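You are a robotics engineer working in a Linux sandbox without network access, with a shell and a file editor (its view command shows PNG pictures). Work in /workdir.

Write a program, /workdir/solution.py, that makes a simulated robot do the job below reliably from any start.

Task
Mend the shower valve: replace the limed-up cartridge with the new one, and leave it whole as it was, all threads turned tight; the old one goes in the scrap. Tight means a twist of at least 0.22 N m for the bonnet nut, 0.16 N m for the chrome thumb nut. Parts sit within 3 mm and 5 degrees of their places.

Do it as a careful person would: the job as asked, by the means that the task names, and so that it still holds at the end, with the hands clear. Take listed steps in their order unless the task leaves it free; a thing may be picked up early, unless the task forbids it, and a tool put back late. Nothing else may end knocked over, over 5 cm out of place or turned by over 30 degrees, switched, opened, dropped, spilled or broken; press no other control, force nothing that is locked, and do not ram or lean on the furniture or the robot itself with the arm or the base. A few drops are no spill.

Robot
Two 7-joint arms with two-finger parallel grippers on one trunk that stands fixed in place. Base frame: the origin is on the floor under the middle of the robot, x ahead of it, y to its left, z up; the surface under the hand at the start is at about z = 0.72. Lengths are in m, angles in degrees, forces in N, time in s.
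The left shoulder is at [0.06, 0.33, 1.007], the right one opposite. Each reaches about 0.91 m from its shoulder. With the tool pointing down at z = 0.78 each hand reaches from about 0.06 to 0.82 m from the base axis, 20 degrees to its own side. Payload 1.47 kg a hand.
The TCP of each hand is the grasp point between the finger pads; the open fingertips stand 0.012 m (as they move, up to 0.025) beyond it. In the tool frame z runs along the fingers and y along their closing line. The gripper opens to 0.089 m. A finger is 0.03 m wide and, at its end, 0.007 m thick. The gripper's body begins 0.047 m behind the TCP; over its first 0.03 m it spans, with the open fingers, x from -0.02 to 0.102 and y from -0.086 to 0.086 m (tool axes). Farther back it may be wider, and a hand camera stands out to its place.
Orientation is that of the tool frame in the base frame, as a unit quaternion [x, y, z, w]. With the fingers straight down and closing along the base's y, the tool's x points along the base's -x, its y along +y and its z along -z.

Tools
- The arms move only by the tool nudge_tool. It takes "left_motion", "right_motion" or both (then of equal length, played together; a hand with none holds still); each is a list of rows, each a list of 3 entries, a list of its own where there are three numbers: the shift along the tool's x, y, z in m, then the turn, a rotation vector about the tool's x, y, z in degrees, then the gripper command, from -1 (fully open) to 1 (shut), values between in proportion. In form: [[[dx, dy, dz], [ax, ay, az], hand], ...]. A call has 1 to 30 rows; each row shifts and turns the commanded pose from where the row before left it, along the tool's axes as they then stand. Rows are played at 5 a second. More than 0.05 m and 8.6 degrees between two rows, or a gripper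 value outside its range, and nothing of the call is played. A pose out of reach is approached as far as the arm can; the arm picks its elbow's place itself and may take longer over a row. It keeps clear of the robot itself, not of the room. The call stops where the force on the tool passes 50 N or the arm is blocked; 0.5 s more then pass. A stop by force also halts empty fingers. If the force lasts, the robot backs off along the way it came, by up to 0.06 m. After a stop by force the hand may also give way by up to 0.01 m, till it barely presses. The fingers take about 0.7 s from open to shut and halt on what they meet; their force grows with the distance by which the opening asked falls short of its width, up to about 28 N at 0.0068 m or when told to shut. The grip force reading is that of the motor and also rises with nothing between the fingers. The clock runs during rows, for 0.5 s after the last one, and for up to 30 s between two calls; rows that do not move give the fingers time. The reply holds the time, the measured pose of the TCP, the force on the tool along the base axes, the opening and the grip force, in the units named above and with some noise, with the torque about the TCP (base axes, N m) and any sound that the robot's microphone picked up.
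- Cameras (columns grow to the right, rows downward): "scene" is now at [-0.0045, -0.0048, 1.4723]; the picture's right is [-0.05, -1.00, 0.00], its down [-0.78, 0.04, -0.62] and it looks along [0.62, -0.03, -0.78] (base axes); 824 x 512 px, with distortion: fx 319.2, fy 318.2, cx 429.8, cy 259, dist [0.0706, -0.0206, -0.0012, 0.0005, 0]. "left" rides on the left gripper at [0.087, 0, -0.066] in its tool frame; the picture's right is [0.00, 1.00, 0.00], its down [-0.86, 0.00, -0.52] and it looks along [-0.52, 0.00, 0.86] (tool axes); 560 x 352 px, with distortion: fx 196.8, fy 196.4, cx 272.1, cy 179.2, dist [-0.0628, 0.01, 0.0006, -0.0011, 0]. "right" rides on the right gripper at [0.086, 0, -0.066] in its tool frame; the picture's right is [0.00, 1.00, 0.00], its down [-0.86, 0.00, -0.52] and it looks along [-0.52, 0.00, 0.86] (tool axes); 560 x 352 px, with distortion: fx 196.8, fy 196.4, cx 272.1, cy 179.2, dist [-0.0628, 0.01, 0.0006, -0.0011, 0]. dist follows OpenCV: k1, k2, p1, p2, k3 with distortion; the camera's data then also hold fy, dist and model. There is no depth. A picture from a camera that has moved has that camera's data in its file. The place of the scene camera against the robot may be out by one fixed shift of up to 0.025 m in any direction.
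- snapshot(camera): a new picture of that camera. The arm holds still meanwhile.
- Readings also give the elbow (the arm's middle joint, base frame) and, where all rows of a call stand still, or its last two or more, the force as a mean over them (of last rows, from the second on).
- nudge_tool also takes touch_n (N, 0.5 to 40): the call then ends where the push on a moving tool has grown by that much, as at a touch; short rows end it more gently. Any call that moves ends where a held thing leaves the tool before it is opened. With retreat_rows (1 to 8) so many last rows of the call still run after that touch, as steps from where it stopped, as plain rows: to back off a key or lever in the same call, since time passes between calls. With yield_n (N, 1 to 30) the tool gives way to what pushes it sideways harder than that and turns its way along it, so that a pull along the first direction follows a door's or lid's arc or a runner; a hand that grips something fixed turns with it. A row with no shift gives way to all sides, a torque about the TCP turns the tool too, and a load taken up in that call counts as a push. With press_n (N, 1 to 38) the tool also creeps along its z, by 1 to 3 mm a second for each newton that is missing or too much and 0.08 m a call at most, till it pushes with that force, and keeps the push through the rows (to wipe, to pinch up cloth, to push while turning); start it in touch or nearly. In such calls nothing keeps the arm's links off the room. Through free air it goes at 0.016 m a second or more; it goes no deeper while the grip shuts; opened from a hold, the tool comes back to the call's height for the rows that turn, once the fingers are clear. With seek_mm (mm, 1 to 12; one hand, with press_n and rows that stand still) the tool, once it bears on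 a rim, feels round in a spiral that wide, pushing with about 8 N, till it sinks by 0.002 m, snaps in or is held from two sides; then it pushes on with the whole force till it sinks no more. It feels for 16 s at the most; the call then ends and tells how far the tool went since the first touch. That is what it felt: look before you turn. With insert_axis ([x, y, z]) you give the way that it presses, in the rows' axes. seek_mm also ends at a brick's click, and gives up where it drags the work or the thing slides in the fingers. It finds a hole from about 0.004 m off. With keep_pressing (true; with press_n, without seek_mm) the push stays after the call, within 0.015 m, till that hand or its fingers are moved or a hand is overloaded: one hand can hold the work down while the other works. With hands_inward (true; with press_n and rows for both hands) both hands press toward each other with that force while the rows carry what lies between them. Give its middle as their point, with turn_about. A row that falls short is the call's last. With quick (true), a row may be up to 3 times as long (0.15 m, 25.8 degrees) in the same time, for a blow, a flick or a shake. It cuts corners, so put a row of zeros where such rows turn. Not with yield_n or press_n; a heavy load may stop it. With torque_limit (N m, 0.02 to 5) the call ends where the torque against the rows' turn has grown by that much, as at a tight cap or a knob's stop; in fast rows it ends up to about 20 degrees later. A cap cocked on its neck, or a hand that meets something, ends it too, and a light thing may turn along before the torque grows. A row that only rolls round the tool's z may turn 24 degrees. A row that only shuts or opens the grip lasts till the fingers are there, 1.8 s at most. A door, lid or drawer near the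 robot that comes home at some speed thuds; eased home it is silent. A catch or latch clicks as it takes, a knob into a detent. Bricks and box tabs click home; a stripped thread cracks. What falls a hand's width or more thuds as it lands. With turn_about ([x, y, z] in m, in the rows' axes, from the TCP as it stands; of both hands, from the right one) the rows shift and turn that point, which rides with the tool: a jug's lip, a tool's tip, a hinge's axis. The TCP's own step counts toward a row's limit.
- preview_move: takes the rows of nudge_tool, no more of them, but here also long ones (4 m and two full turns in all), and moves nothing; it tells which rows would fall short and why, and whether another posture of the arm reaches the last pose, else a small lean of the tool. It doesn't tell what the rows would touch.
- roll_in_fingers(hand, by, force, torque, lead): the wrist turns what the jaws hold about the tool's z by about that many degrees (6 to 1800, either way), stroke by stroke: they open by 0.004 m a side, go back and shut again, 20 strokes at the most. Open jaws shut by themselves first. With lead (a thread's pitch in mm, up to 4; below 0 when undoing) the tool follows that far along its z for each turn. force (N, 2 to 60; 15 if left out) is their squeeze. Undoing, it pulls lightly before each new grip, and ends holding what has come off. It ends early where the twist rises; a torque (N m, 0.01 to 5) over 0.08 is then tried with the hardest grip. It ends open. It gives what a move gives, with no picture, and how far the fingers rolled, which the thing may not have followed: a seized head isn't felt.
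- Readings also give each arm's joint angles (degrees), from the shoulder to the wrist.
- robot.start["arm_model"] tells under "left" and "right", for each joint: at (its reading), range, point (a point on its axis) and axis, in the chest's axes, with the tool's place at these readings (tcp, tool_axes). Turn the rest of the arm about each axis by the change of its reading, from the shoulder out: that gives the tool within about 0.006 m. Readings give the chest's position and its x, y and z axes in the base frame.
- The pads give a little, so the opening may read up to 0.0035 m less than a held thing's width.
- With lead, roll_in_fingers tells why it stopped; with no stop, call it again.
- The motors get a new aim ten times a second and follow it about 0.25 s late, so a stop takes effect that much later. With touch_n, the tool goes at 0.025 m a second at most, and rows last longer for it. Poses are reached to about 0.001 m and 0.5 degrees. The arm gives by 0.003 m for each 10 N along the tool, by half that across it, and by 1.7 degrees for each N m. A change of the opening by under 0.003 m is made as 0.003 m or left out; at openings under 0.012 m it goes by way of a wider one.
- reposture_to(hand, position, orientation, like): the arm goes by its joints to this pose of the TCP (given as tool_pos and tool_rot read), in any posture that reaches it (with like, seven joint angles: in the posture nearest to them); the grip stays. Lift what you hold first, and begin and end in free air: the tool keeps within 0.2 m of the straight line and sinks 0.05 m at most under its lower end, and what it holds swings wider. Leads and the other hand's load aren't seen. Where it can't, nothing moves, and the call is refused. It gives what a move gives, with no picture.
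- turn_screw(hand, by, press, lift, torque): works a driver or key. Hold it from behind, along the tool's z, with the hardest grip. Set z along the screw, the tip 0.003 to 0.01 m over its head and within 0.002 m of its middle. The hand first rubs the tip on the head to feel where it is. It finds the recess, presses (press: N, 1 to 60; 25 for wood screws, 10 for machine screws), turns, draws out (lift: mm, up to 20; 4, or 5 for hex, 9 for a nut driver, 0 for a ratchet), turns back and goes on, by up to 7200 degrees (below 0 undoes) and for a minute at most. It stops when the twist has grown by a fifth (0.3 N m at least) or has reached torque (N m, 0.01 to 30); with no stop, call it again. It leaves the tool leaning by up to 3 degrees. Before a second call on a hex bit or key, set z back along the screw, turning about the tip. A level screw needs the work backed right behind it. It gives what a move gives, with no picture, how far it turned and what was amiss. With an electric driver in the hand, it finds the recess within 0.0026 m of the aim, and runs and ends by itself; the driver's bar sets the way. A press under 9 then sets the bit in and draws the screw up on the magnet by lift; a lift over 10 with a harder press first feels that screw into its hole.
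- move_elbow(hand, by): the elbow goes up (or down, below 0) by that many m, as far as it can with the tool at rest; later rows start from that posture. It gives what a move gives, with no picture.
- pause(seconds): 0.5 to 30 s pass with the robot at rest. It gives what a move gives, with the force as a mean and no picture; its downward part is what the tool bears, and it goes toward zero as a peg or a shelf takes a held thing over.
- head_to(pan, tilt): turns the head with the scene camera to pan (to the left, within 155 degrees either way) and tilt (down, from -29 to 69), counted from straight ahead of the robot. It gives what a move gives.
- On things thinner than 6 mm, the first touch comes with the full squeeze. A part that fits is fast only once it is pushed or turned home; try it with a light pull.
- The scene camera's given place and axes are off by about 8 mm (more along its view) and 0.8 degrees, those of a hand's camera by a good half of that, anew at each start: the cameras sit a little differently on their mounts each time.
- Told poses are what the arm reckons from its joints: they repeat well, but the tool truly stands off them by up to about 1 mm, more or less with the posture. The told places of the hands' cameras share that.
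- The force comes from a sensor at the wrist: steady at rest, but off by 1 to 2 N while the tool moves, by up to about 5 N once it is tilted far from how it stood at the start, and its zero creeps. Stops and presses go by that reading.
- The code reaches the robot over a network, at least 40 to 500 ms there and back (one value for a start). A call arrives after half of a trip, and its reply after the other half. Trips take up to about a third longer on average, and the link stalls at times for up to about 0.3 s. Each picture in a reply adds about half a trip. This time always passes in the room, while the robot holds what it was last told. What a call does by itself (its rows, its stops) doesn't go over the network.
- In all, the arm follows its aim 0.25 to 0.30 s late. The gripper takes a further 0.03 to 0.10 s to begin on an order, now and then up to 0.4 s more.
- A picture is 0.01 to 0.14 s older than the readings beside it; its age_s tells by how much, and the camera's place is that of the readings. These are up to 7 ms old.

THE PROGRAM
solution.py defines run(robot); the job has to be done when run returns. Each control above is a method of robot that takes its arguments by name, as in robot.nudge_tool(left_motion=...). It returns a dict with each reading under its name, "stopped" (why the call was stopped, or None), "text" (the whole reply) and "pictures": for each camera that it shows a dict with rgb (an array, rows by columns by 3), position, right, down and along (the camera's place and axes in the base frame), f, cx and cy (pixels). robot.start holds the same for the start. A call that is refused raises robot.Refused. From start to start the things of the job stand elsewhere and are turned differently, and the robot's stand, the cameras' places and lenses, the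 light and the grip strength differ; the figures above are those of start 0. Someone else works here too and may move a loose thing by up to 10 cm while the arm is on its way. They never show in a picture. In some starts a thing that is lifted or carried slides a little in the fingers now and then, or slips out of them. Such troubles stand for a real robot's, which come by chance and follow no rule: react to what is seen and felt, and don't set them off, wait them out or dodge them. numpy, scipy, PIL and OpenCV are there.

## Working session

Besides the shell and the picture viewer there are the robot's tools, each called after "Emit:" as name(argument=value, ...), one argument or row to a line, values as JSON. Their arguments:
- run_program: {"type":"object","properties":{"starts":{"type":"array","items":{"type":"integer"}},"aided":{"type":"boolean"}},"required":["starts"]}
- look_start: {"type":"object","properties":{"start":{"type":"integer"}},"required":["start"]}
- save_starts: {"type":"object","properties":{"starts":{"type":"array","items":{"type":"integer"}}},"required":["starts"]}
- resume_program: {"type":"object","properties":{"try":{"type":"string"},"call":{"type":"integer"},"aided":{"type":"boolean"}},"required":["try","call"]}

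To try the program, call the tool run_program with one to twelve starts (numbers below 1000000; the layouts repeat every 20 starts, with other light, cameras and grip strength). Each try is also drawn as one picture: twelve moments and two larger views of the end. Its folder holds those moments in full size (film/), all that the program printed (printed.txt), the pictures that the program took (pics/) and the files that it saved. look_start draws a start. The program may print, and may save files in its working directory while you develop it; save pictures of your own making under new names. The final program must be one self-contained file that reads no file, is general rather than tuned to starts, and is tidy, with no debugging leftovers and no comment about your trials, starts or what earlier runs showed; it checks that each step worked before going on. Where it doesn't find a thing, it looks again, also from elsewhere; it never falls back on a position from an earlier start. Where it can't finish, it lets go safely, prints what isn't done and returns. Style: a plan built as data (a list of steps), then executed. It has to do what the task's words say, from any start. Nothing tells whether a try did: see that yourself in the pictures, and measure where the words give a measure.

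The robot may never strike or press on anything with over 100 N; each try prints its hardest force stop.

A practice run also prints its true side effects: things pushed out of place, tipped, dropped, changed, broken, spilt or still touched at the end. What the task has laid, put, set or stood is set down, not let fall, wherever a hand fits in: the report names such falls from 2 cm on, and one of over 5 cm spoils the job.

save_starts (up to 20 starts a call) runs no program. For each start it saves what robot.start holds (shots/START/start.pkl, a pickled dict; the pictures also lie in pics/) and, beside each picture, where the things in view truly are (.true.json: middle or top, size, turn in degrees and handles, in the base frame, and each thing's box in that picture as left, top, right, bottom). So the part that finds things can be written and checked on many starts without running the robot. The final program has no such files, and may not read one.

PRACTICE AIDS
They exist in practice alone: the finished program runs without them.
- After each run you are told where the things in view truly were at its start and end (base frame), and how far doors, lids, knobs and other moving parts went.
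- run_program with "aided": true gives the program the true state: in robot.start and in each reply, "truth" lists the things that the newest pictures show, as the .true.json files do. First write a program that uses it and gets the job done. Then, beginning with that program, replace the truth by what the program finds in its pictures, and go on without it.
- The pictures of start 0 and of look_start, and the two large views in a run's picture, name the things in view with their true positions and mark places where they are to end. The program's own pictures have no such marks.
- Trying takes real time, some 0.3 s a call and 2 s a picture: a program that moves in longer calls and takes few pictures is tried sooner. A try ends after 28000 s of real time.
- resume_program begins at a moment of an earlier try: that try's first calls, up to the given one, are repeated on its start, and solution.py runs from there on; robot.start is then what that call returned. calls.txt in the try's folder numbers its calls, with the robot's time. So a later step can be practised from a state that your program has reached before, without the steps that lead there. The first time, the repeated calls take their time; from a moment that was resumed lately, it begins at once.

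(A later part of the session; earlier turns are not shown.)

```bash
cd /workdir/dev; cat src/3a_pictures.py src/3b_fallen.py
```

```text
# ---------------------------------------------------------------- pictures

class View:
    """A picture with its camera; mount is the camera's small offset from its told place."""

    def __init__(self, picture, mount=np.zeros(6)):
        self.picture = picture
        self.rgb = cv2.GaussianBlur(np.asarray(picture["rgb"], np.float32), (0, 0), 0.6)
        self.slopes = [cv2.Scharr(self.rgb, -1, 1 - k, k) / 32 for k in (0, 1)]
        self.told = np.array([picture[k] for k in ("right", "down", "along")], float)
        self.set_mount(mount)

    def set_mount(self, mount):
        self.position = np.array(self.picture["position"]) + mount[:3] @ self.told
        self.axes = Rot.from_rotvec(mount[3:]).as_matrix() @ self.told

    def project(self, points):
        p = self.picture
        local = (points - self.position) @ self.axes.T
        depth = np.maximum(local[..., 2], 1e-3)
        x, y = local[..., 0] / depth, local[..., 1] / depth
        k1, k2, p1, p2, k3 = p.get("dist", np.zeros(5))
        r2 = x * x + y * y
        gain = 1 + r2 * (k1 + r2 * (k2 + r2 * k3))
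        u = p["f"] * (x * gain + 2 * p1 * x * y + p2 * (r2 + 2 * x * x)) + p["cx"]
        v = p.get("fy", p["f"]) * (y * gain + p1 * (r2 + 2 * y * y) + 2 * p2 * x * y) + p["cy"]
        return np.where((r2 < 3.5)[..., None], np.stack([u, v], axis=-1), -1000.0)

    def shows(self, pixels, margin=3):
        height, width = self.rgb.shape[:2]
        return np.all((pixels > margin) & (pixels < [width - 1 - margin, height - 1 - margin]), axis=-1)

    def plan(self, centre, z, reach, cell):
        """The picture laid out on a level plane: colours, where they are known, and their places."""
        steps = np.arange(-round(reach / cell), round(reach / cell) + 1) * cell
        x, y = np.meshgrid(centre[0] + steps, centre[1] + steps)
        places = np.stack([x, y, np.full_like(x, z)], axis=-1)
        pixels = self.project(places)
        return sample(self.rgb, pixels), self.shows(pixels), places

    def probe(self, outline, steps):
        """The picture's slopes across and along an outline, so many pixels to its side."""
        pixels = self.project(outline[:, :3])
        along = self.project(outline[:, :3] + 1e-4 * outline[:, 3:]) - pixels
        along /= np.linalg.norm(along, axis=1, keepdims=True) + 1e-9
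        normal = along[:, ::-1] * [-1, 1]
        probes = pixels[:, None] + steps[None, :, None] * normal[:, None]
        slope = np.stack([sample(s, probes) for s in self.slopes], axis=-1)
        across, askew = (np.linalg.norm(np.einsum("nsck,nk->nsc", slope, d), axis=-1) for d in (normal, along))
        return pixels, normal, across, askew

    def match(self, outline):
        """How well an outline lies on edges, from -1 to 1."""
        pixels, _, across, askew = self.probe(outline, np.zeros(1))
        return float(np.mean(((across ** 2 - askew ** 2) / (across ** 2 + askew ** 2 + 40))[:, 0] * self.shows(pixels)))

    def edges(self, outline, reach):
        """For each point of an outline: the nearest clear edge, its normal and its strength."""
        steps = np.arange(-reach - 0.5, reach + 0.75, 0.5)
        pixels, normal, across, askew = self.probe(outline, steps)
        before, here, after = across[:, :-2], across[:, 1:-1], across[:, 2:]
        clear = np.maximum(here - askew[:, 1:-1], 0) * ((here >= before) & (here > after))
        best = np.argmax(np.sqrt(clear) * np.exp(-0.5 * (steps[1:-1] / reach) ** 2), axis=1)
        before, here, after, clear = (a[np.arange(len(best)), best] for a in (before, here, after, clear))
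        shift = steps[1:-1][best] + 0.25 * (after - before) / np.maximum(2 * here - before - after, 1e-6)
        strength = np.clip((clear - 1.0) / 5.0, 0, 1) * self.shows(pixels)
        shift = np.where(strength > 0, shift, 0.0)
        return pixels + shift[:, None] * normal, normal, strength


def sample(image, pixels):
    pixels = pixels.astype(np.float32)
    return cv2.remap(image, pixels[..., 0], pixels[..., 1], cv2.INTER_CUBIC, borderMode=cv2.BORDER_REPLICATE)


def fit_edges(lay_out, guess, spread, reaches=(3, 2, 1.5, 1), begin=None):
    """Adjusts parameters until the outlines lie on the pictures' edges.

    lay_out(parameters) gives (view, outline) pairs; spread is how far each parameter may be
    from the guess. Returns the parameters and the share of the outlines that was seen."""
    guess, spread = np.array(guess, float), np.array(spread, float)
    scaled = np.zeros(len(guess)) if begin is None else (begin - guess) / spread

    def misses(x):
        pairs = zip(lay_out(guess + spread * x), found)
        return np.concatenate([np.sum((view.project(outline[:, :3]) - edge) * normal, axis=1)
                               for (view, outline), (edge, normal, _) in pairs])

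    for reach in reaches:
        found = [view.edges(outline, reach) for view, outline in lay_out(guess + spread * scaled)]
        strength = np.concatenate([f[2] for f in found])
        for _ in range(4):
            miss = misses(scaled)
            slope = np.stack([(misses(scaled + 0.01 * e) - miss) / 0.01 for e in np.eye(len(guess))], axis=1)
            weight = strength / (1 + (miss / (0.35 * reach)) ** 2) * (np.abs(slope).max(axis=1) < 1e3)
            scaled -= np.linalg.solve(slope.T @ (slope * weight[:, None]) + np.eye(len(guess)),
                                      slope.T @ (miss * weight) + scaled)
    return guess + spread * scaled, float(np.mean(strength * (np.abs(misses(scaled)) < 0.8)))


def tint(rgb, colour):
    """How strongly each pixel is red, blue or brass, from 0 to 1."""
    r, g, b = np.moveaxis(rgb, -1, 0)
    excess = {"red": r - 1.25 * np.maximum(g, b), "blue": b - 1.2 * r - 0.3 * np.maximum(g - b, 0),
              "brass": np.minimum(r, 1.4 * g) - 1.3 * b}[colour]
    return np.clip(excess / (rgb.max(axis=-1) + 15) / 0.2 - 0.3, 0, 1).astype(np.float32)


def coloured(rgb, part):
    """How well each pixel suits a part's colour, from 0 to 1."""
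    foreign = {"chrome": ("red", "blue", "brass"), "mottled": ("red", "blue")}.get(part.colour)
    return 1 - np.max([tint(rgb, colour) for colour in foreign], axis=0) if foreign else tint(rgb, part.colour)


def polar(reach, cell):
    """The distance and bearing of each cell of a square grid from its middle."""
    steps = np.arange(-round(reach / cell), round(reach / cell) + 1) * cell
    x, y = np.meshgrid(steps, steps)
    return np.hypot(x, y), np.degrees(np.arctan2(y, x))


def correlate(image, kernel):
    return cv2.filter2D(image.astype(np.float32), -1, kernel.astype(np.float32), borderType=cv2.BORDER_CONSTANT)


def find_arcs(view, near, z, reach, cell=0.002):
    """Finds the face plate by its red and blue arcs; gives the pose of its face, or None."""
    rgb, known, places = view.plan(near, z, reach + 0.07, cell)
    tints = {side: tint(rgb, colour) * known for side, colour in ((1, "red"), (-1, "blue"))}
    radius, angle = polar(0.08, cell)
    radial = np.abs(radius - ARC_RADIUS)
    best, best_score = None, 0.3
    for yaw in range(0, 360, 4):
        score = 1.0
        for side, marks in tints.items():
            around = np.abs(wrap(angle - yaw - side * 45))
            arc = (radial < 0.004) & (around < 22)
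            rim = (radial < 0.015) & (around < 34) & ~((radial < 0.008) & (around < 27))
            score = score * np.sqrt(np.maximum(correlate(marks, arc / arc.sum() - rim / rim.sum()), 0))
        at = np.unravel_index(np.argmax(score), score.shape)
        if score[at] > best_score:
            best, best_score = Pose(places[at], yaw), score[at]
    return best


def fit_valve(views, guess, table=None):
    """The valve's pose and a camera's mounting, from (view, rough pose of the plate's face) pairs.

    The pictures alone tell the table's height only roughly; give it once it has been felt."""
    arcs = np.array([ARC_RADIUS * heading(45 * side) for side in (1, -1)])
    plate = np.vstack(PLATE.marks + [circle(0.0814, 0.003, spacing=0.006)])
    outline = np.vstack([placed(plate, Pose(PLATE.seat)), placed(circle(*HANDLE.rounds[1]), Pose(HANDLE.seat))])
    sightings = [(view, View(view.picture).project(face.point(arcs))) for view, face in views if face]
    if len(sightings) < 3:
        raise Setback("the face plate's marks were not seen")
    start = np.array([*guess.position, guess.yaw, 0, 0, 0, 0, 0, 0])
    spread = np.array([0.03, 0.03, 0.004, 3.0, 0.004, 0.004, 0.006, 0.007, 0.007, 0.007])

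    def valve_at(p):
        for view, _ in views:
            view.set_mount(p[4:])
        return Pose(p[:3], p[3])

    def misses(x):
        points = valve_at(start + spread * x).point(arcs + (0, 0, FACE_HEIGHT))
        return np.concatenate([x] + [(view.project(points) - pixels).ravel() / 2 for view, pixels in sightings])

    def lay_out(p):
        edges = placed(outline, valve_at(p))
        return [(view, edges) for view, _ in views]

    rough = start + spread * least_squares(misses, np.zeros(10), loss="soft_l1").x
    fit, seen = max((fit_edges(lay_out, start, spread, reaches, rough) for reaches in
                     ((8, 6, 4, 4, 3, 2, 1.5, 1), (4, 4, 3, 3, 2, 1.5, 1))), key=lambda result: result[1])
    if table:
        start[2], spread[2] = table, 0.0002
        fit, seen = fit_edges(lay_out, start, spread, (2, 2, 1.5, 1), fit)
    note(f"valve seen {seen:.2f}")
    if seen < 0.6:
        raise Setback("the face plate's edges were not clear")
    return valve_at(fit), fit[4:]


def patches(mask, places):
    """The places covered by each connected patch of a plan, the largest first."""
    count, labels, stats, _ = cv2.connectedComponentsWithStats(mask.astype(np.uint8))
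    order = sorted(range(1, count), key=lambda k: -stats[k, cv2.CC_STAT_AREA])
    return [places[labels == k] for k in order[:8]]


def find_tray(view, near, table, reach):
    """Finds the red scrap tray; gives its pose and whether all of it shows, or None."""
    rgb, known, places = view.plan(near, table + 0.015, reach, 0.003)
    red = ((tint(rgb, "red") > 0.5) & known).astype(np.uint8)
    for patch in patches(cv2.morphologyEx(red, cv2.MORPH_OPEN, np.ones((3, 3))), places):
        middle, size, yaw = cv2.minAreaRect(patch[:, :2].astype(np.float32))
        if len(patch) * 0.003 ** 2 > 0.2 * np.prod(TRAY_SIZE):
            whole = np.abs(np.sort(size) - TRAY_SIZE).max() < 0.025
            return Pose([*middle, table], yaw + 90 * (size[0] > size[1])), whole
    return None


def find_blue(view, valve, reach):
    """Roughly where the blue cartridge stands clear of the valve, or None."""
    rgb, known, places = view.plan(valve.position, valve.z + 0.025, reach, 0.003)
    for patch in patches((tint(rgb, "blue") > 0.6) & known, places):
        if 0.0006 < len(patch) * 0.003 ** 2 < 0.004:
            return Pose(patch.mean(axis=0)).at_height(valve.z)
    return None


def find_leaflet(view, valve):
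    """The white leaflet that leans back behind the valve, as a set of cylinders."""
    cell = 0.005
    rgb, known, places = view.plan(valve.position, valve.z, 0.6, cell)
    local = valve.inverse().point(places)
    light = rgb.min(axis=-1)
    bare = np.median(light[known & (np.abs(local[..., 0]) < 0.1)])
    sight = (PLATE.seat[2] + PLATE.height) / (view.position[2] - places[..., 2:])
    off_plate = np.linalg.norm((places + sight * (view.position - places) - valve.position)[..., :2], axis=-1) > 0.095
    white = (light > 1.35 * bare) & known & off_plate & (local[..., 0] > 0.08) & (np.abs(local[..., 1]) < 0.45)
    white = cv2.morphologyEx(white.astype(np.uint8), cv2.MORPH_CLOSE, np.ones((3, 3)))
    found = patches(white, places)
    if not found or len(found[0]) * cell ** 2 < 0.01:
        return np.zeros((0, 4))
    hull = cv2.convexHull(found[0][:, :2].astype(np.float32))
    grid = places[::4, ::4].reshape(-1, 3)
    inside = grid[[cv2.pointPolygonTest(hull, (float(x), float(y)), False) >= 0 for x, y, _ in grid]]
    return np.array([(x, y, z + min(0.27, 0.04 + 3 * (x - inside[inside[:, 1] == y, 0].min())), 0.015)
                     for x, y, z in inside])


def likely_places(view, part, near, floor, reach):
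    """The places where a picture shows an upright part's circles and colour, the best first."""
    cell, score = 0.0008, 0.0
    for radius, z in reversed(part.rounds):
        rgb, known, places = view.plan(near, floor + z, reach + part.radius, cell)
        dx, dy = (cv2.Scharr(rgb, -1, 1 - k, k) / 32 for k in (0, 1))
        xx, yy, xy = (np.mean(a * b, axis=-1) for a, b in ((dx, dx), (dy, dy), (dx, dy)))
        weight = known / (xx + yy + 2.0 ** 2)
        distance, angle = polar(radius + 0.003, cell)
        edge = np.exp(-0.5 * ((distance - radius) / 0.0006) ** 2)
        edge /= edge.sum() * len(part.rounds)
        score += (correlate(weight * (xx - yy), edge * np.cos(np.radians(2 * angle)))
                  + correlate(weight * 2 * xy, edge * np.sin(np.radians(2 * angle))))
    face = (distance > 0.55 * radius) & (distance < 0.92 * radius)
    score *= correlate(coloured(rgb, part), face / face.sum())
    peaks = (score == cv2.dilate(score, np.ones((9, 9)))) & (score > 0.2)
    peaks &= np.abs(places[..., :2] - near[:2]).max(axis=-1) <= reach
    order = np.argsort(-score[peaks])[:4]
    return [(Pose([x, y, floor]), float(s)) for (x, y, _), s in zip(places[peaks][order], score[peaks][order])]


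def fit_upright(view, outline, pose, spread=(0.002, 0.002, 3.0)):
    """Shifts and turns an outline on its level till it fits; gives its pose and the share seen."""
    def at(p):
        return Pose([p[0], p[1], pose.z], p[2])

    fit, seen = fit_edges(lambda p: [(view, placed(outline, at(p)))], [*pose.position[:2], pose.yaw], spread)
    return at(fit), seen


def recognise(view, part, last, reach, taken=()):
    """The pose of a part that stands upright within reach of its last pose, or None, and its score."""
    best, best_score = None, 0.25
    for pose, score in likely_places(view, part, last.position, last.z, reach):
        if any(apart(pose.position, position) < radius for position, radius in taken):
            continue
        if part.marks:
            marks = np.vstack(part.marks)
            yaws = last.yaw + np.arange(-part.period / 2, part.period / 2, 3.0)
            pose = pose.turned(max(yaws, key=lambda yaw: view.match(placed(marks, pose.turned(yaw)))))
        pose, seen = fit_upright(view, part.outline, pose)
        if score * seen > best_score:
            best, best_score = pose, score * seen
    return best, best_score


def find_in_hand(view, part, hand, held):
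    """A held part's pose in the hand's frame, given that it may have slid down since; or None."""
    outline = np.vstack(part.top) if part.top else part.outline

    def shifted(p):
        tipped = Pose([held.position[0], p[0], p[1] - part.hold], rotation=turn_y(p[2]))
        return tipped @ Pose(yaw=held.yaw)

    def laid(p):
        return placed(outline, hand @ shifted(p))

    deepest = part.height - part.hold + fingertips(part.width)
    guess = max(([y, z, 0] for y in (-0.001, 0, 0.001) for z in np.arange(0.005, -deepest, -0.0005)),
                key=lambda p: view.match(laid(p)))
    spread = (0.001, 0.001, 2.0 if part is HANDLE else 0.01)
    fit, seen = fit_edges(lambda p: [(view, laid(p))], guess, spread, (2, 1.5, 1))
    note(f"in hand {fit.round(4)} seen {seen:.2f}")
    if seen < 0.3:
        return None
    return shifted([0, fit[1] * (abs(fit[1]) > 0.0012), fit[2] * (abs(fit[2]) > 1.7)])


# ---------------------------------------------------------------- parts that have fallen

def lying(part, p):
    """A part's pose from a lie: the place of its middle, its azimuth, its tilt and its spin."""
    return Pose(p[:3], rotation=turn_z(p[3]) @ turn_y(p[4]) @ turn_z(p[5])) @ Pose(-part.middle)


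def ways_to_lie(part, step):
    """Lies of a part on a floor at the origin, so close together that its edges move by about a step."""
    lies = []
    for tilt in part.tilts:
        lever = part.span * (1.0 if len(part.spins) > 1 else np.sin(np.radians(tilt)))
        azimuths = np.linspace(0, 360, int(1 + 5 * lever / step), endpoint=False)
        for spin in part.spins if tilt % 180 else (0,):
            height = -part.bottom(lying(part, [0, 0, 0, 0, tilt, spin]))
            lies += [(0, 0, height, azimuth, tilt, spin) for azimuth in azimuths]
    return np.array(lies)


def edge_layers(view, blur):
    """Eight pictures that tell, from -1 to 1, how clearly an edge runs in each of eight directions."""
    dx, dy = (cv2.GaussianBlur(slope, (0, 0), blur) for slope in view.slopes)
    xx, yy, xy = (np.mean(a * b, axis=-1) for a, b in ((dx, dx), (dy, dy), (dx, dy)))
    angles = np.arange(8)[:, None, None] * np.pi / 4
    layers = ((yy - xx) * np.cos(angles) - 2 * xy * np.sin(angles)) / (xx + yy + 4.0 / (1 + blur ** 2))
    layers[:, [0, -1]] = layers[:, :, [0, -1]] = 0
    return layers.astype(np.float32)


def match_lies(view, layers, part, rotations, middles, shifts):
    """How well a part's contours lie on a picture's edges: a row for each shift, a column for each lie."""
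    edges, showing = contours(part.body, part.rims, unit(view.position - middles[0]) @ rotations)
    share = np.cumsum(showing, axis=1) / showing.sum(axis=1, keepdims=True)
    chosen = np.argmax(share[:, None] > np.linspace(0.01, 0.99, 50)[:, None], axis=2)
    edges = np.take_along_axis(edges, chosen[..., None], axis=1)
    points = middles[:, None] + (edges[..., :3] - part.middle) @ rotations.transpose(0, 2, 1)
    pixels = view.project(points)
    along = view.project(points + 1e-4 * edges[..., 3:] @ rotations.transpose(0, 2, 1)) - pixels
    layer = np.round(np.arctan2(along[..., 1], along[..., 0]) * 8 / np.pi).astype(int) % 8
    at = pixels + (view.project(middles + shifts[:, None]) - view.project(middles))[:, :, None] + 0.5
    u, v = (np.clip(at[..., k], 0, layers.shape[2 - k] - 1).astype(int) for k in (0, 1))
    return layers[layer, v, u].mean(axis=-1)


def scan(views, part, spot, reach, floors):
    """Tries a part in all the ways it may lie, tile by tile round a spot; gives (score, lie) pairs.

    floors(place) lists the heights on which it may rest about there."""
    step = 0.0013 + part.span / 16
    lies = ways_to_lie(part, step)
    rotations = np.array([lying(part, lie).rotation for lie in lies])
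    maps = []
    for view in views:
        scale = view.picture["f"] / (view.position[2] - spot[2])
        layers, patch = edge_layers(view, 0.3 * step * scale), (int(2 * part.body[0][2] * scale),) * 2
        cues = np.dstack([cv2.blur(cue, patch) for cue in (layers.max(axis=0), coloured(view.rgb, part))])
        maps.append((view, layers, cues))

    tile, found = step * np.array(list(product(np.arange(-4.5, 5), np.arange(-4.5, 5), [0]))), []
    offsets = 10 * step * np.arange(-round(reach / step / 10), round(reach / step / 10) + 1)
    for x, y in product(spot[0] + offsets, spot[1] + offsets):
        for floor in floors((x, y)):
            here = lies + (x, y, floor, 0, 0, 0)
            places = (np.median(here[:, :3], axis=0) + tile)[None]
            seeing = [m for m in maps if m[0].shows(m[0].project(places)).mean() > 0.5]
            if len(seeing) < 2:
                continue
            busy, hue = np.mean([sample(cues, view.project(places))[0] for view, _, cues in seeing], axis=0).T
            worth = (busy > 0.2) & (hue > 0.25)
            if worth.any():
                score = sum(match_lies(view, layers, part, rotations, here[:, :3], tile[worth])
                            for view, layers, _ in seeing)
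                score *= np.minimum(0.5 + hue[worth], 1)[:, None] / (len(seeing) + 0.5)
                for tilt in part.tilts:
                    shift, lie = np.unravel_index(np.argmax(score * (lies[:, 4] == tilt)), score.shape)
                    found.append((score[shift, lie], here[lie] + [*tile[worth][shift], 0, 0, 0]))
    return sorted(found, key=lambda sighting: -sighting[0])


def fit_lie(views, part, guess):
    """Adjusts a lie to the pictures; gives it, the share of its edges that was seen and its merit."""
    lie, spread = guess, np.array([0.003, 0.003, 0.001, 8, 8, 8 if len(part.spins) > 1 else 0.01])
    for reaches in ((5, 3), (3, 2), (1.5, 1)):
        if np.radians(abs(wrap(lie[4], 180))) * part.radius < 0.002:
            lie = guess = np.array([*lie[:4], 180 * round(lie[4] / 180), lie[5]])
            spread[4] = 0.01
        outlines, rotation = [], lying(part, lie).rotation
        for view in views:
            edges, showing = contours(part.body, part.rims, unit(view.position - lie[:3])[None] @ rotation)
            outlines.append((view, edges[showing > 0.5]))
        lie, seen = fit_edges(lambda p: [(view, placed(edges, lying(part, p))) for view, edges in outlines],
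                              guess, spread, reaches, lie)
    flat = spread[4] < 1
    return lie, seen, (seen - 0.25 + 0.1 * flat) * sum(len(edges) for _, edges in outlines) ** 0.7


def likeliest_lie(views, part, sightings):
    """The best fit from among the first sightings, and the share of its edges that was seen."""
    return max((fit_lie(views, part, lie) for _, lie in sightings[:10]), key=lambda fit: fit[2])[:2]


def distinct(sightings, part, count):
    """The best sighting at each of so many places."""
    chosen = []
    for score, lie in sightings:
        if len(chosen) < count and all(np.linalg.norm(lie[:3] - other[:3]) > part.body[0][2] for _, other in chosen):
            chosen.append((score, lie))
    return chosen
```

```bash
cd /workdir/dev; cat src/4_arm.py
```

```text
# ---------------------------------------------------------------- an arm

TOOL_AXES = np.diag([-1.0, 1.0, -1.0])      # of the tool's frame in the hand's, and the other way round
CAMERA_OFFSET = 0.087                       # of the camera from the TCP, seen from above
FULL_OPENING = 0.089
PITCHES = (-30.0, 62.0)                     # between which the hand clears the table, its camera rising
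WRIST_SWING = 130.0                         # how far the hand may turn either way from its middle yaw


def fingertips(gap):
    """How far the fingertips stand beyond the TCP."""
    return float(np.interp(gap, [0, 0.012, 0.024, 0.035, 0.055, 0.07, 0.089],
                           [0.024, 0.0248, 0.0249, 0.0243, 0.0218, 0.0183, 0.012]))


def hand_body(gap):
    rods = [rod(0.04, 0.045, 0.06), rod(0.04, 0.045, 0.06, x=-0.075), rod(0.05, 0.1, 0.2), rod(0.09, 0.24, 0.3)]
    for side in (1, -1):
        rods += [rod(0.016, -fingertips(gap), -0.01, y=side * (gap / 2 + 0.002)),
                 rod(0.022, 0.01, 0.02, y=side * (gap / 2 + 0.02)),
                 rod(0.03, 0.045, 0.06, y=side * 0.06), rod(0.048, 0.045, 0.06, -0.055, side * 0.04)]
    return rods


def regrips(part, pose, floor):
    """Ways to take a fallen part and, by pitching the hand, set it down more nearly upright.

    Gives (cost, the hand's pose, the width to grip, the hand's pitch when setting down)."""
    ahead, deep = (a.ravel() for a in np.meshgrid(np.arange(-0.01, 0.011, 0.002), np.arange(-0.003, 0.016, 0.001)))

    def corner_below(rotation, width):
        """How far the lowest corner of a finger lies under the clasp's centre."""
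        up = rotation[2]
        return deep * up[2] + 0.015 * abs(up[0]) + ahead * up[0] + (width / 2 + 0.008) * abs(up[1])

    for clasp in part.clasps:
        along = np.linspace(-0.5, 0.5, 15)[:, None] * clasp.length
        for yaw, angle in product(clasp.yaws, range(-180, 180, 5)):
            rotation = pose.rotation @ turn_z(yaw) @ turn_y(angle)
            pitch, roll = np.degrees(np.arctan2(-rotation[2, 0], rotation[2, 2])), np.degrees(np.arcsin(rotation[2, 1]))
            if not PITCHES[0] - 2 < pitch < 45 or abs(roll) > 25:
                continue
            on_pad = np.mean((np.abs(ahead - along * np.sin(np.radians(angle))) < 0.0135)
                             & (deep + along * np.cos(np.radians(angle)) > 0.001), axis=0) * clasp.length
            room = pose.point(clasp.centre)[2] - corner_below(rotation, clasp.width) - floor
            for tilt in (0, 90, -90, 180):
                end = float(np.clip(wrap(angle + tilt), *PITCHES))
                short, laid = abs(wrap(angle + tilt) - end), Pose(rotation=turn_y(end - angle) @ turn_z(-yaw))
                if short > 15:
                    continue
                drop = corner_below(turn_y(end), clasp.width) - (laid.point(clasp.centre)[2] - part.bottom(laid))
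                costs = (0.004 / (on_pad + 1e-6) + 1000 * np.maximum(0.001 - room, 0) + 30 * np.maximum(0.004 - room, 0)
                         + 40 * np.maximum(drop + 0.004, 0) + 10 * np.abs(ahead) + 10 * np.abs(deep - 0.01))
                best = np.argmin(costs)
                cost = (costs[best] + abs(tilt) / 60 + short / 25 + (abs(pitch) + abs(end) + 3 * abs(roll)) / 300
                        + 30 * (laid.point(part.middle)[2] - part.bottom(laid)))
                tcp = Pose([-ahead[best], 0, fingertips(clasp.width) - deep[best]])
                yield cost, Pose(pose.point(clasp.centre), rotation=rotation) @ tcp, clasp.width, end


def path(start, end, turn, step):
    """Poses from start to end, turning so far about the vertical, close enough to be rows."""
    tip = Rot.from_matrix(start.turned(turn).rotation.T @ end.rotation).as_rotvec()
    shift = end.position - start.position
    count = int(max(np.linalg.norm(shift) / step, (abs(turn) + np.degrees(np.linalg.norm(tip))) / 8.0) + 0.999) or 1
    return [Pose(start.position + share * shift,
                 rotation=start.turned(share * turn).rotation @ Rot.from_rotvec(share * tip).as_matrix())
            for share in np.linspace(0, 1, count + 1)]


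class Arm:
    def __init__(self, robot, name):
        self.robot, self.name = robot, name
        self.side = 1 if name == "left" else -1
        self.shoulder = np.array([0.06, 0.33 * self.side, 1.007])
        self.mount = np.zeros(6)        # of its camera, see View
        self.valve = None               # as this arm reckons it
        self.load = None                # the part it holds
        self.held = None                # that part's pose in the hand's frame
        self.opening = FULL_OPENING
        self.reply = robot.start
        self.aim = self.pose

    def reading(self, what):
        return self.reply[f"{self.name}_{what}"]

    @property
    def pose(self):
        return Pose(self.reading("tool_pos"), rotation=Rot.from_quat(self.reading("tool_rot")).as_matrix() @ TOOL_AXES)

    @property
    def gap(self):
        return self.reading("finger_gap")

    @property
    def twist(self):
        """The torque against a clockwise turn, as seen from above."""
        return self.reading("wrist_torque")[2]

    @property
    def underside(self):
        """The height of the held part's underside."""
        return (self.pose @ self.held).z

    def look(self):
        return View(self.robot.snapshot(camera=self.name)["pictures"][self.name], self.mount)

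    def off_middle(self, pose):
        """How far a pose's yaw lies from the one at which the wrist's last joint is about centred."""
        return wrap(pose.yaw - 180 * self.side - 0.8 * bearing(pose.position - self.shoulder))

    def wound(self):
        """The same for the present pose, counting past half a turn."""
        joint = self.side * self.reading("joint angles")[6]
        return joint + wrap(self.off_middle(self.aim) - joint)

    def turn_to(self, start, wound, end):
        """The turn from one yaw to another that keeps the wrist within its range."""
        rough = self.off_middle(end) - wound
        return rough + wrap(end.yaw - start.yaw - rough)

    def overreach(self, pose):
        """How far a pose lies beyond the arm's reach, seen from above."""
        wrist = pose.point([0, 0, 0.247])
        span = np.sqrt(max(0.64 ** 2 - (wrist[2] - self.shoulder[2]) ** 2, 0.0)) + 0.076
        return apart(wrist, self.shoulder) - span

    def drawn_in(self, pose):
        inward = -heading(bearing(pose.position - self.shoulder))
        return pose.moved_to(pose.position + inward * max(self.overreach(pose) + 0.01, 0.0))

    def body(self, pose, gap=None):
        """The hand at a pose and what it holds, as hanging posts, with room for a slide in the fingers."""
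        rows = posts(hand_body(self.gap if gap is None else gap), pose, -1)
        if self.load:
            rows = np.vstack([rows, posts(self.load.body, (pose @ self.held).raised(-0.01), -1)])
        return rows

    def play(self, steps, **options):
        """Plays (shift, turn) steps, given in the hand's frame; tells whether all were played."""
        command = 1 - 2 * self.opening / FULL_OPENING
        rows = [[(TOOL_AXES @ shift).tolist(), (TOOL_AXES @ turn).tolist(), command] for shift, turn in steps]
        for first in range(0, len(rows), 30):
            self.reply = self.robot.nudge_tool(**{f"{self.name}_motion": rows[first:first + 30]}, **options)
            if self.reply["stopped"] or "out of reach" in self.reply["text"] or "press_n" in options:
                self.aim = self.pose
                return False
        return True

    def follow(self, poses, **options):
        self.aim = poses[-1]
        steps = [a.inverse() @ b for a, b in zip(poses, poses[1:])]
        return self.play([(s.position, Rot.from_matrix(s.rotation).as_rotvec(degrees=True)) for s in steps], **options)

    def move(self, pose, step=0.02, **options):
        """Goes straight to a pose, turning the short way; tells whether it got there."""
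        return self.follow(path(self.aim, pose, wrap(pose.yaw - self.aim.yaw), step), **options)

    def rest(self, rows=1, **options):
        self.play([(np.zeros(3), np.zeros(3))] * rows, **options)

    def settle(self, pose, within=0.0008):
        """Goes to a nearby pose and corrects what the readings say is left."""
        self.move(pose)
        for allowed in (within, within, within + 0.0002):
            shift = self.pose.position - pose.position
            turn = Rot.from_matrix(self.pose.rotation @ pose.rotation.T).as_rotvec()
            crooked = np.degrees(np.linalg.norm(turn)) > 0.45
            if np.linalg.norm(shift) < allowed and not crooked:
                break
            self.aim = Pose(pose.position + 0.7 * shift,
                            rotation=Rot.from_rotvec(0.7 * crooked * turn).as_matrix() @ pose.rotation)
            self.move(pose)

    def feel(self, z, force=3.0, step=0.0015):
        """Goes straight up or down to a height; tells whether it met something on the way."""
        return not self.move(self.aim.at_height(z), step, touch_n=force)

    def jaws(self, opening):
        self.opening = min(opening, FULL_OPENING)
        self.rest()

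    def roll(self, **options):
        """Rolls what lies between the jaws; gives how far, and why it stopped."""
        self.reply = self.robot.roll_in_fingers(hand=self.name, **options)
        self.aim = self.pose
        self.opening = 0.0 if self.reading("gripper_force") > 5 else self.gap
        rolled = re.search(r"fingers rolled: (-?[\d.]+)", self.reply["text"])
        why = re.search(r"stopped: (.*)", self.reply["text"])
        return abs(float(rolled.group(1))) if rolled else 0.0, why.group(1) if why else ""
```

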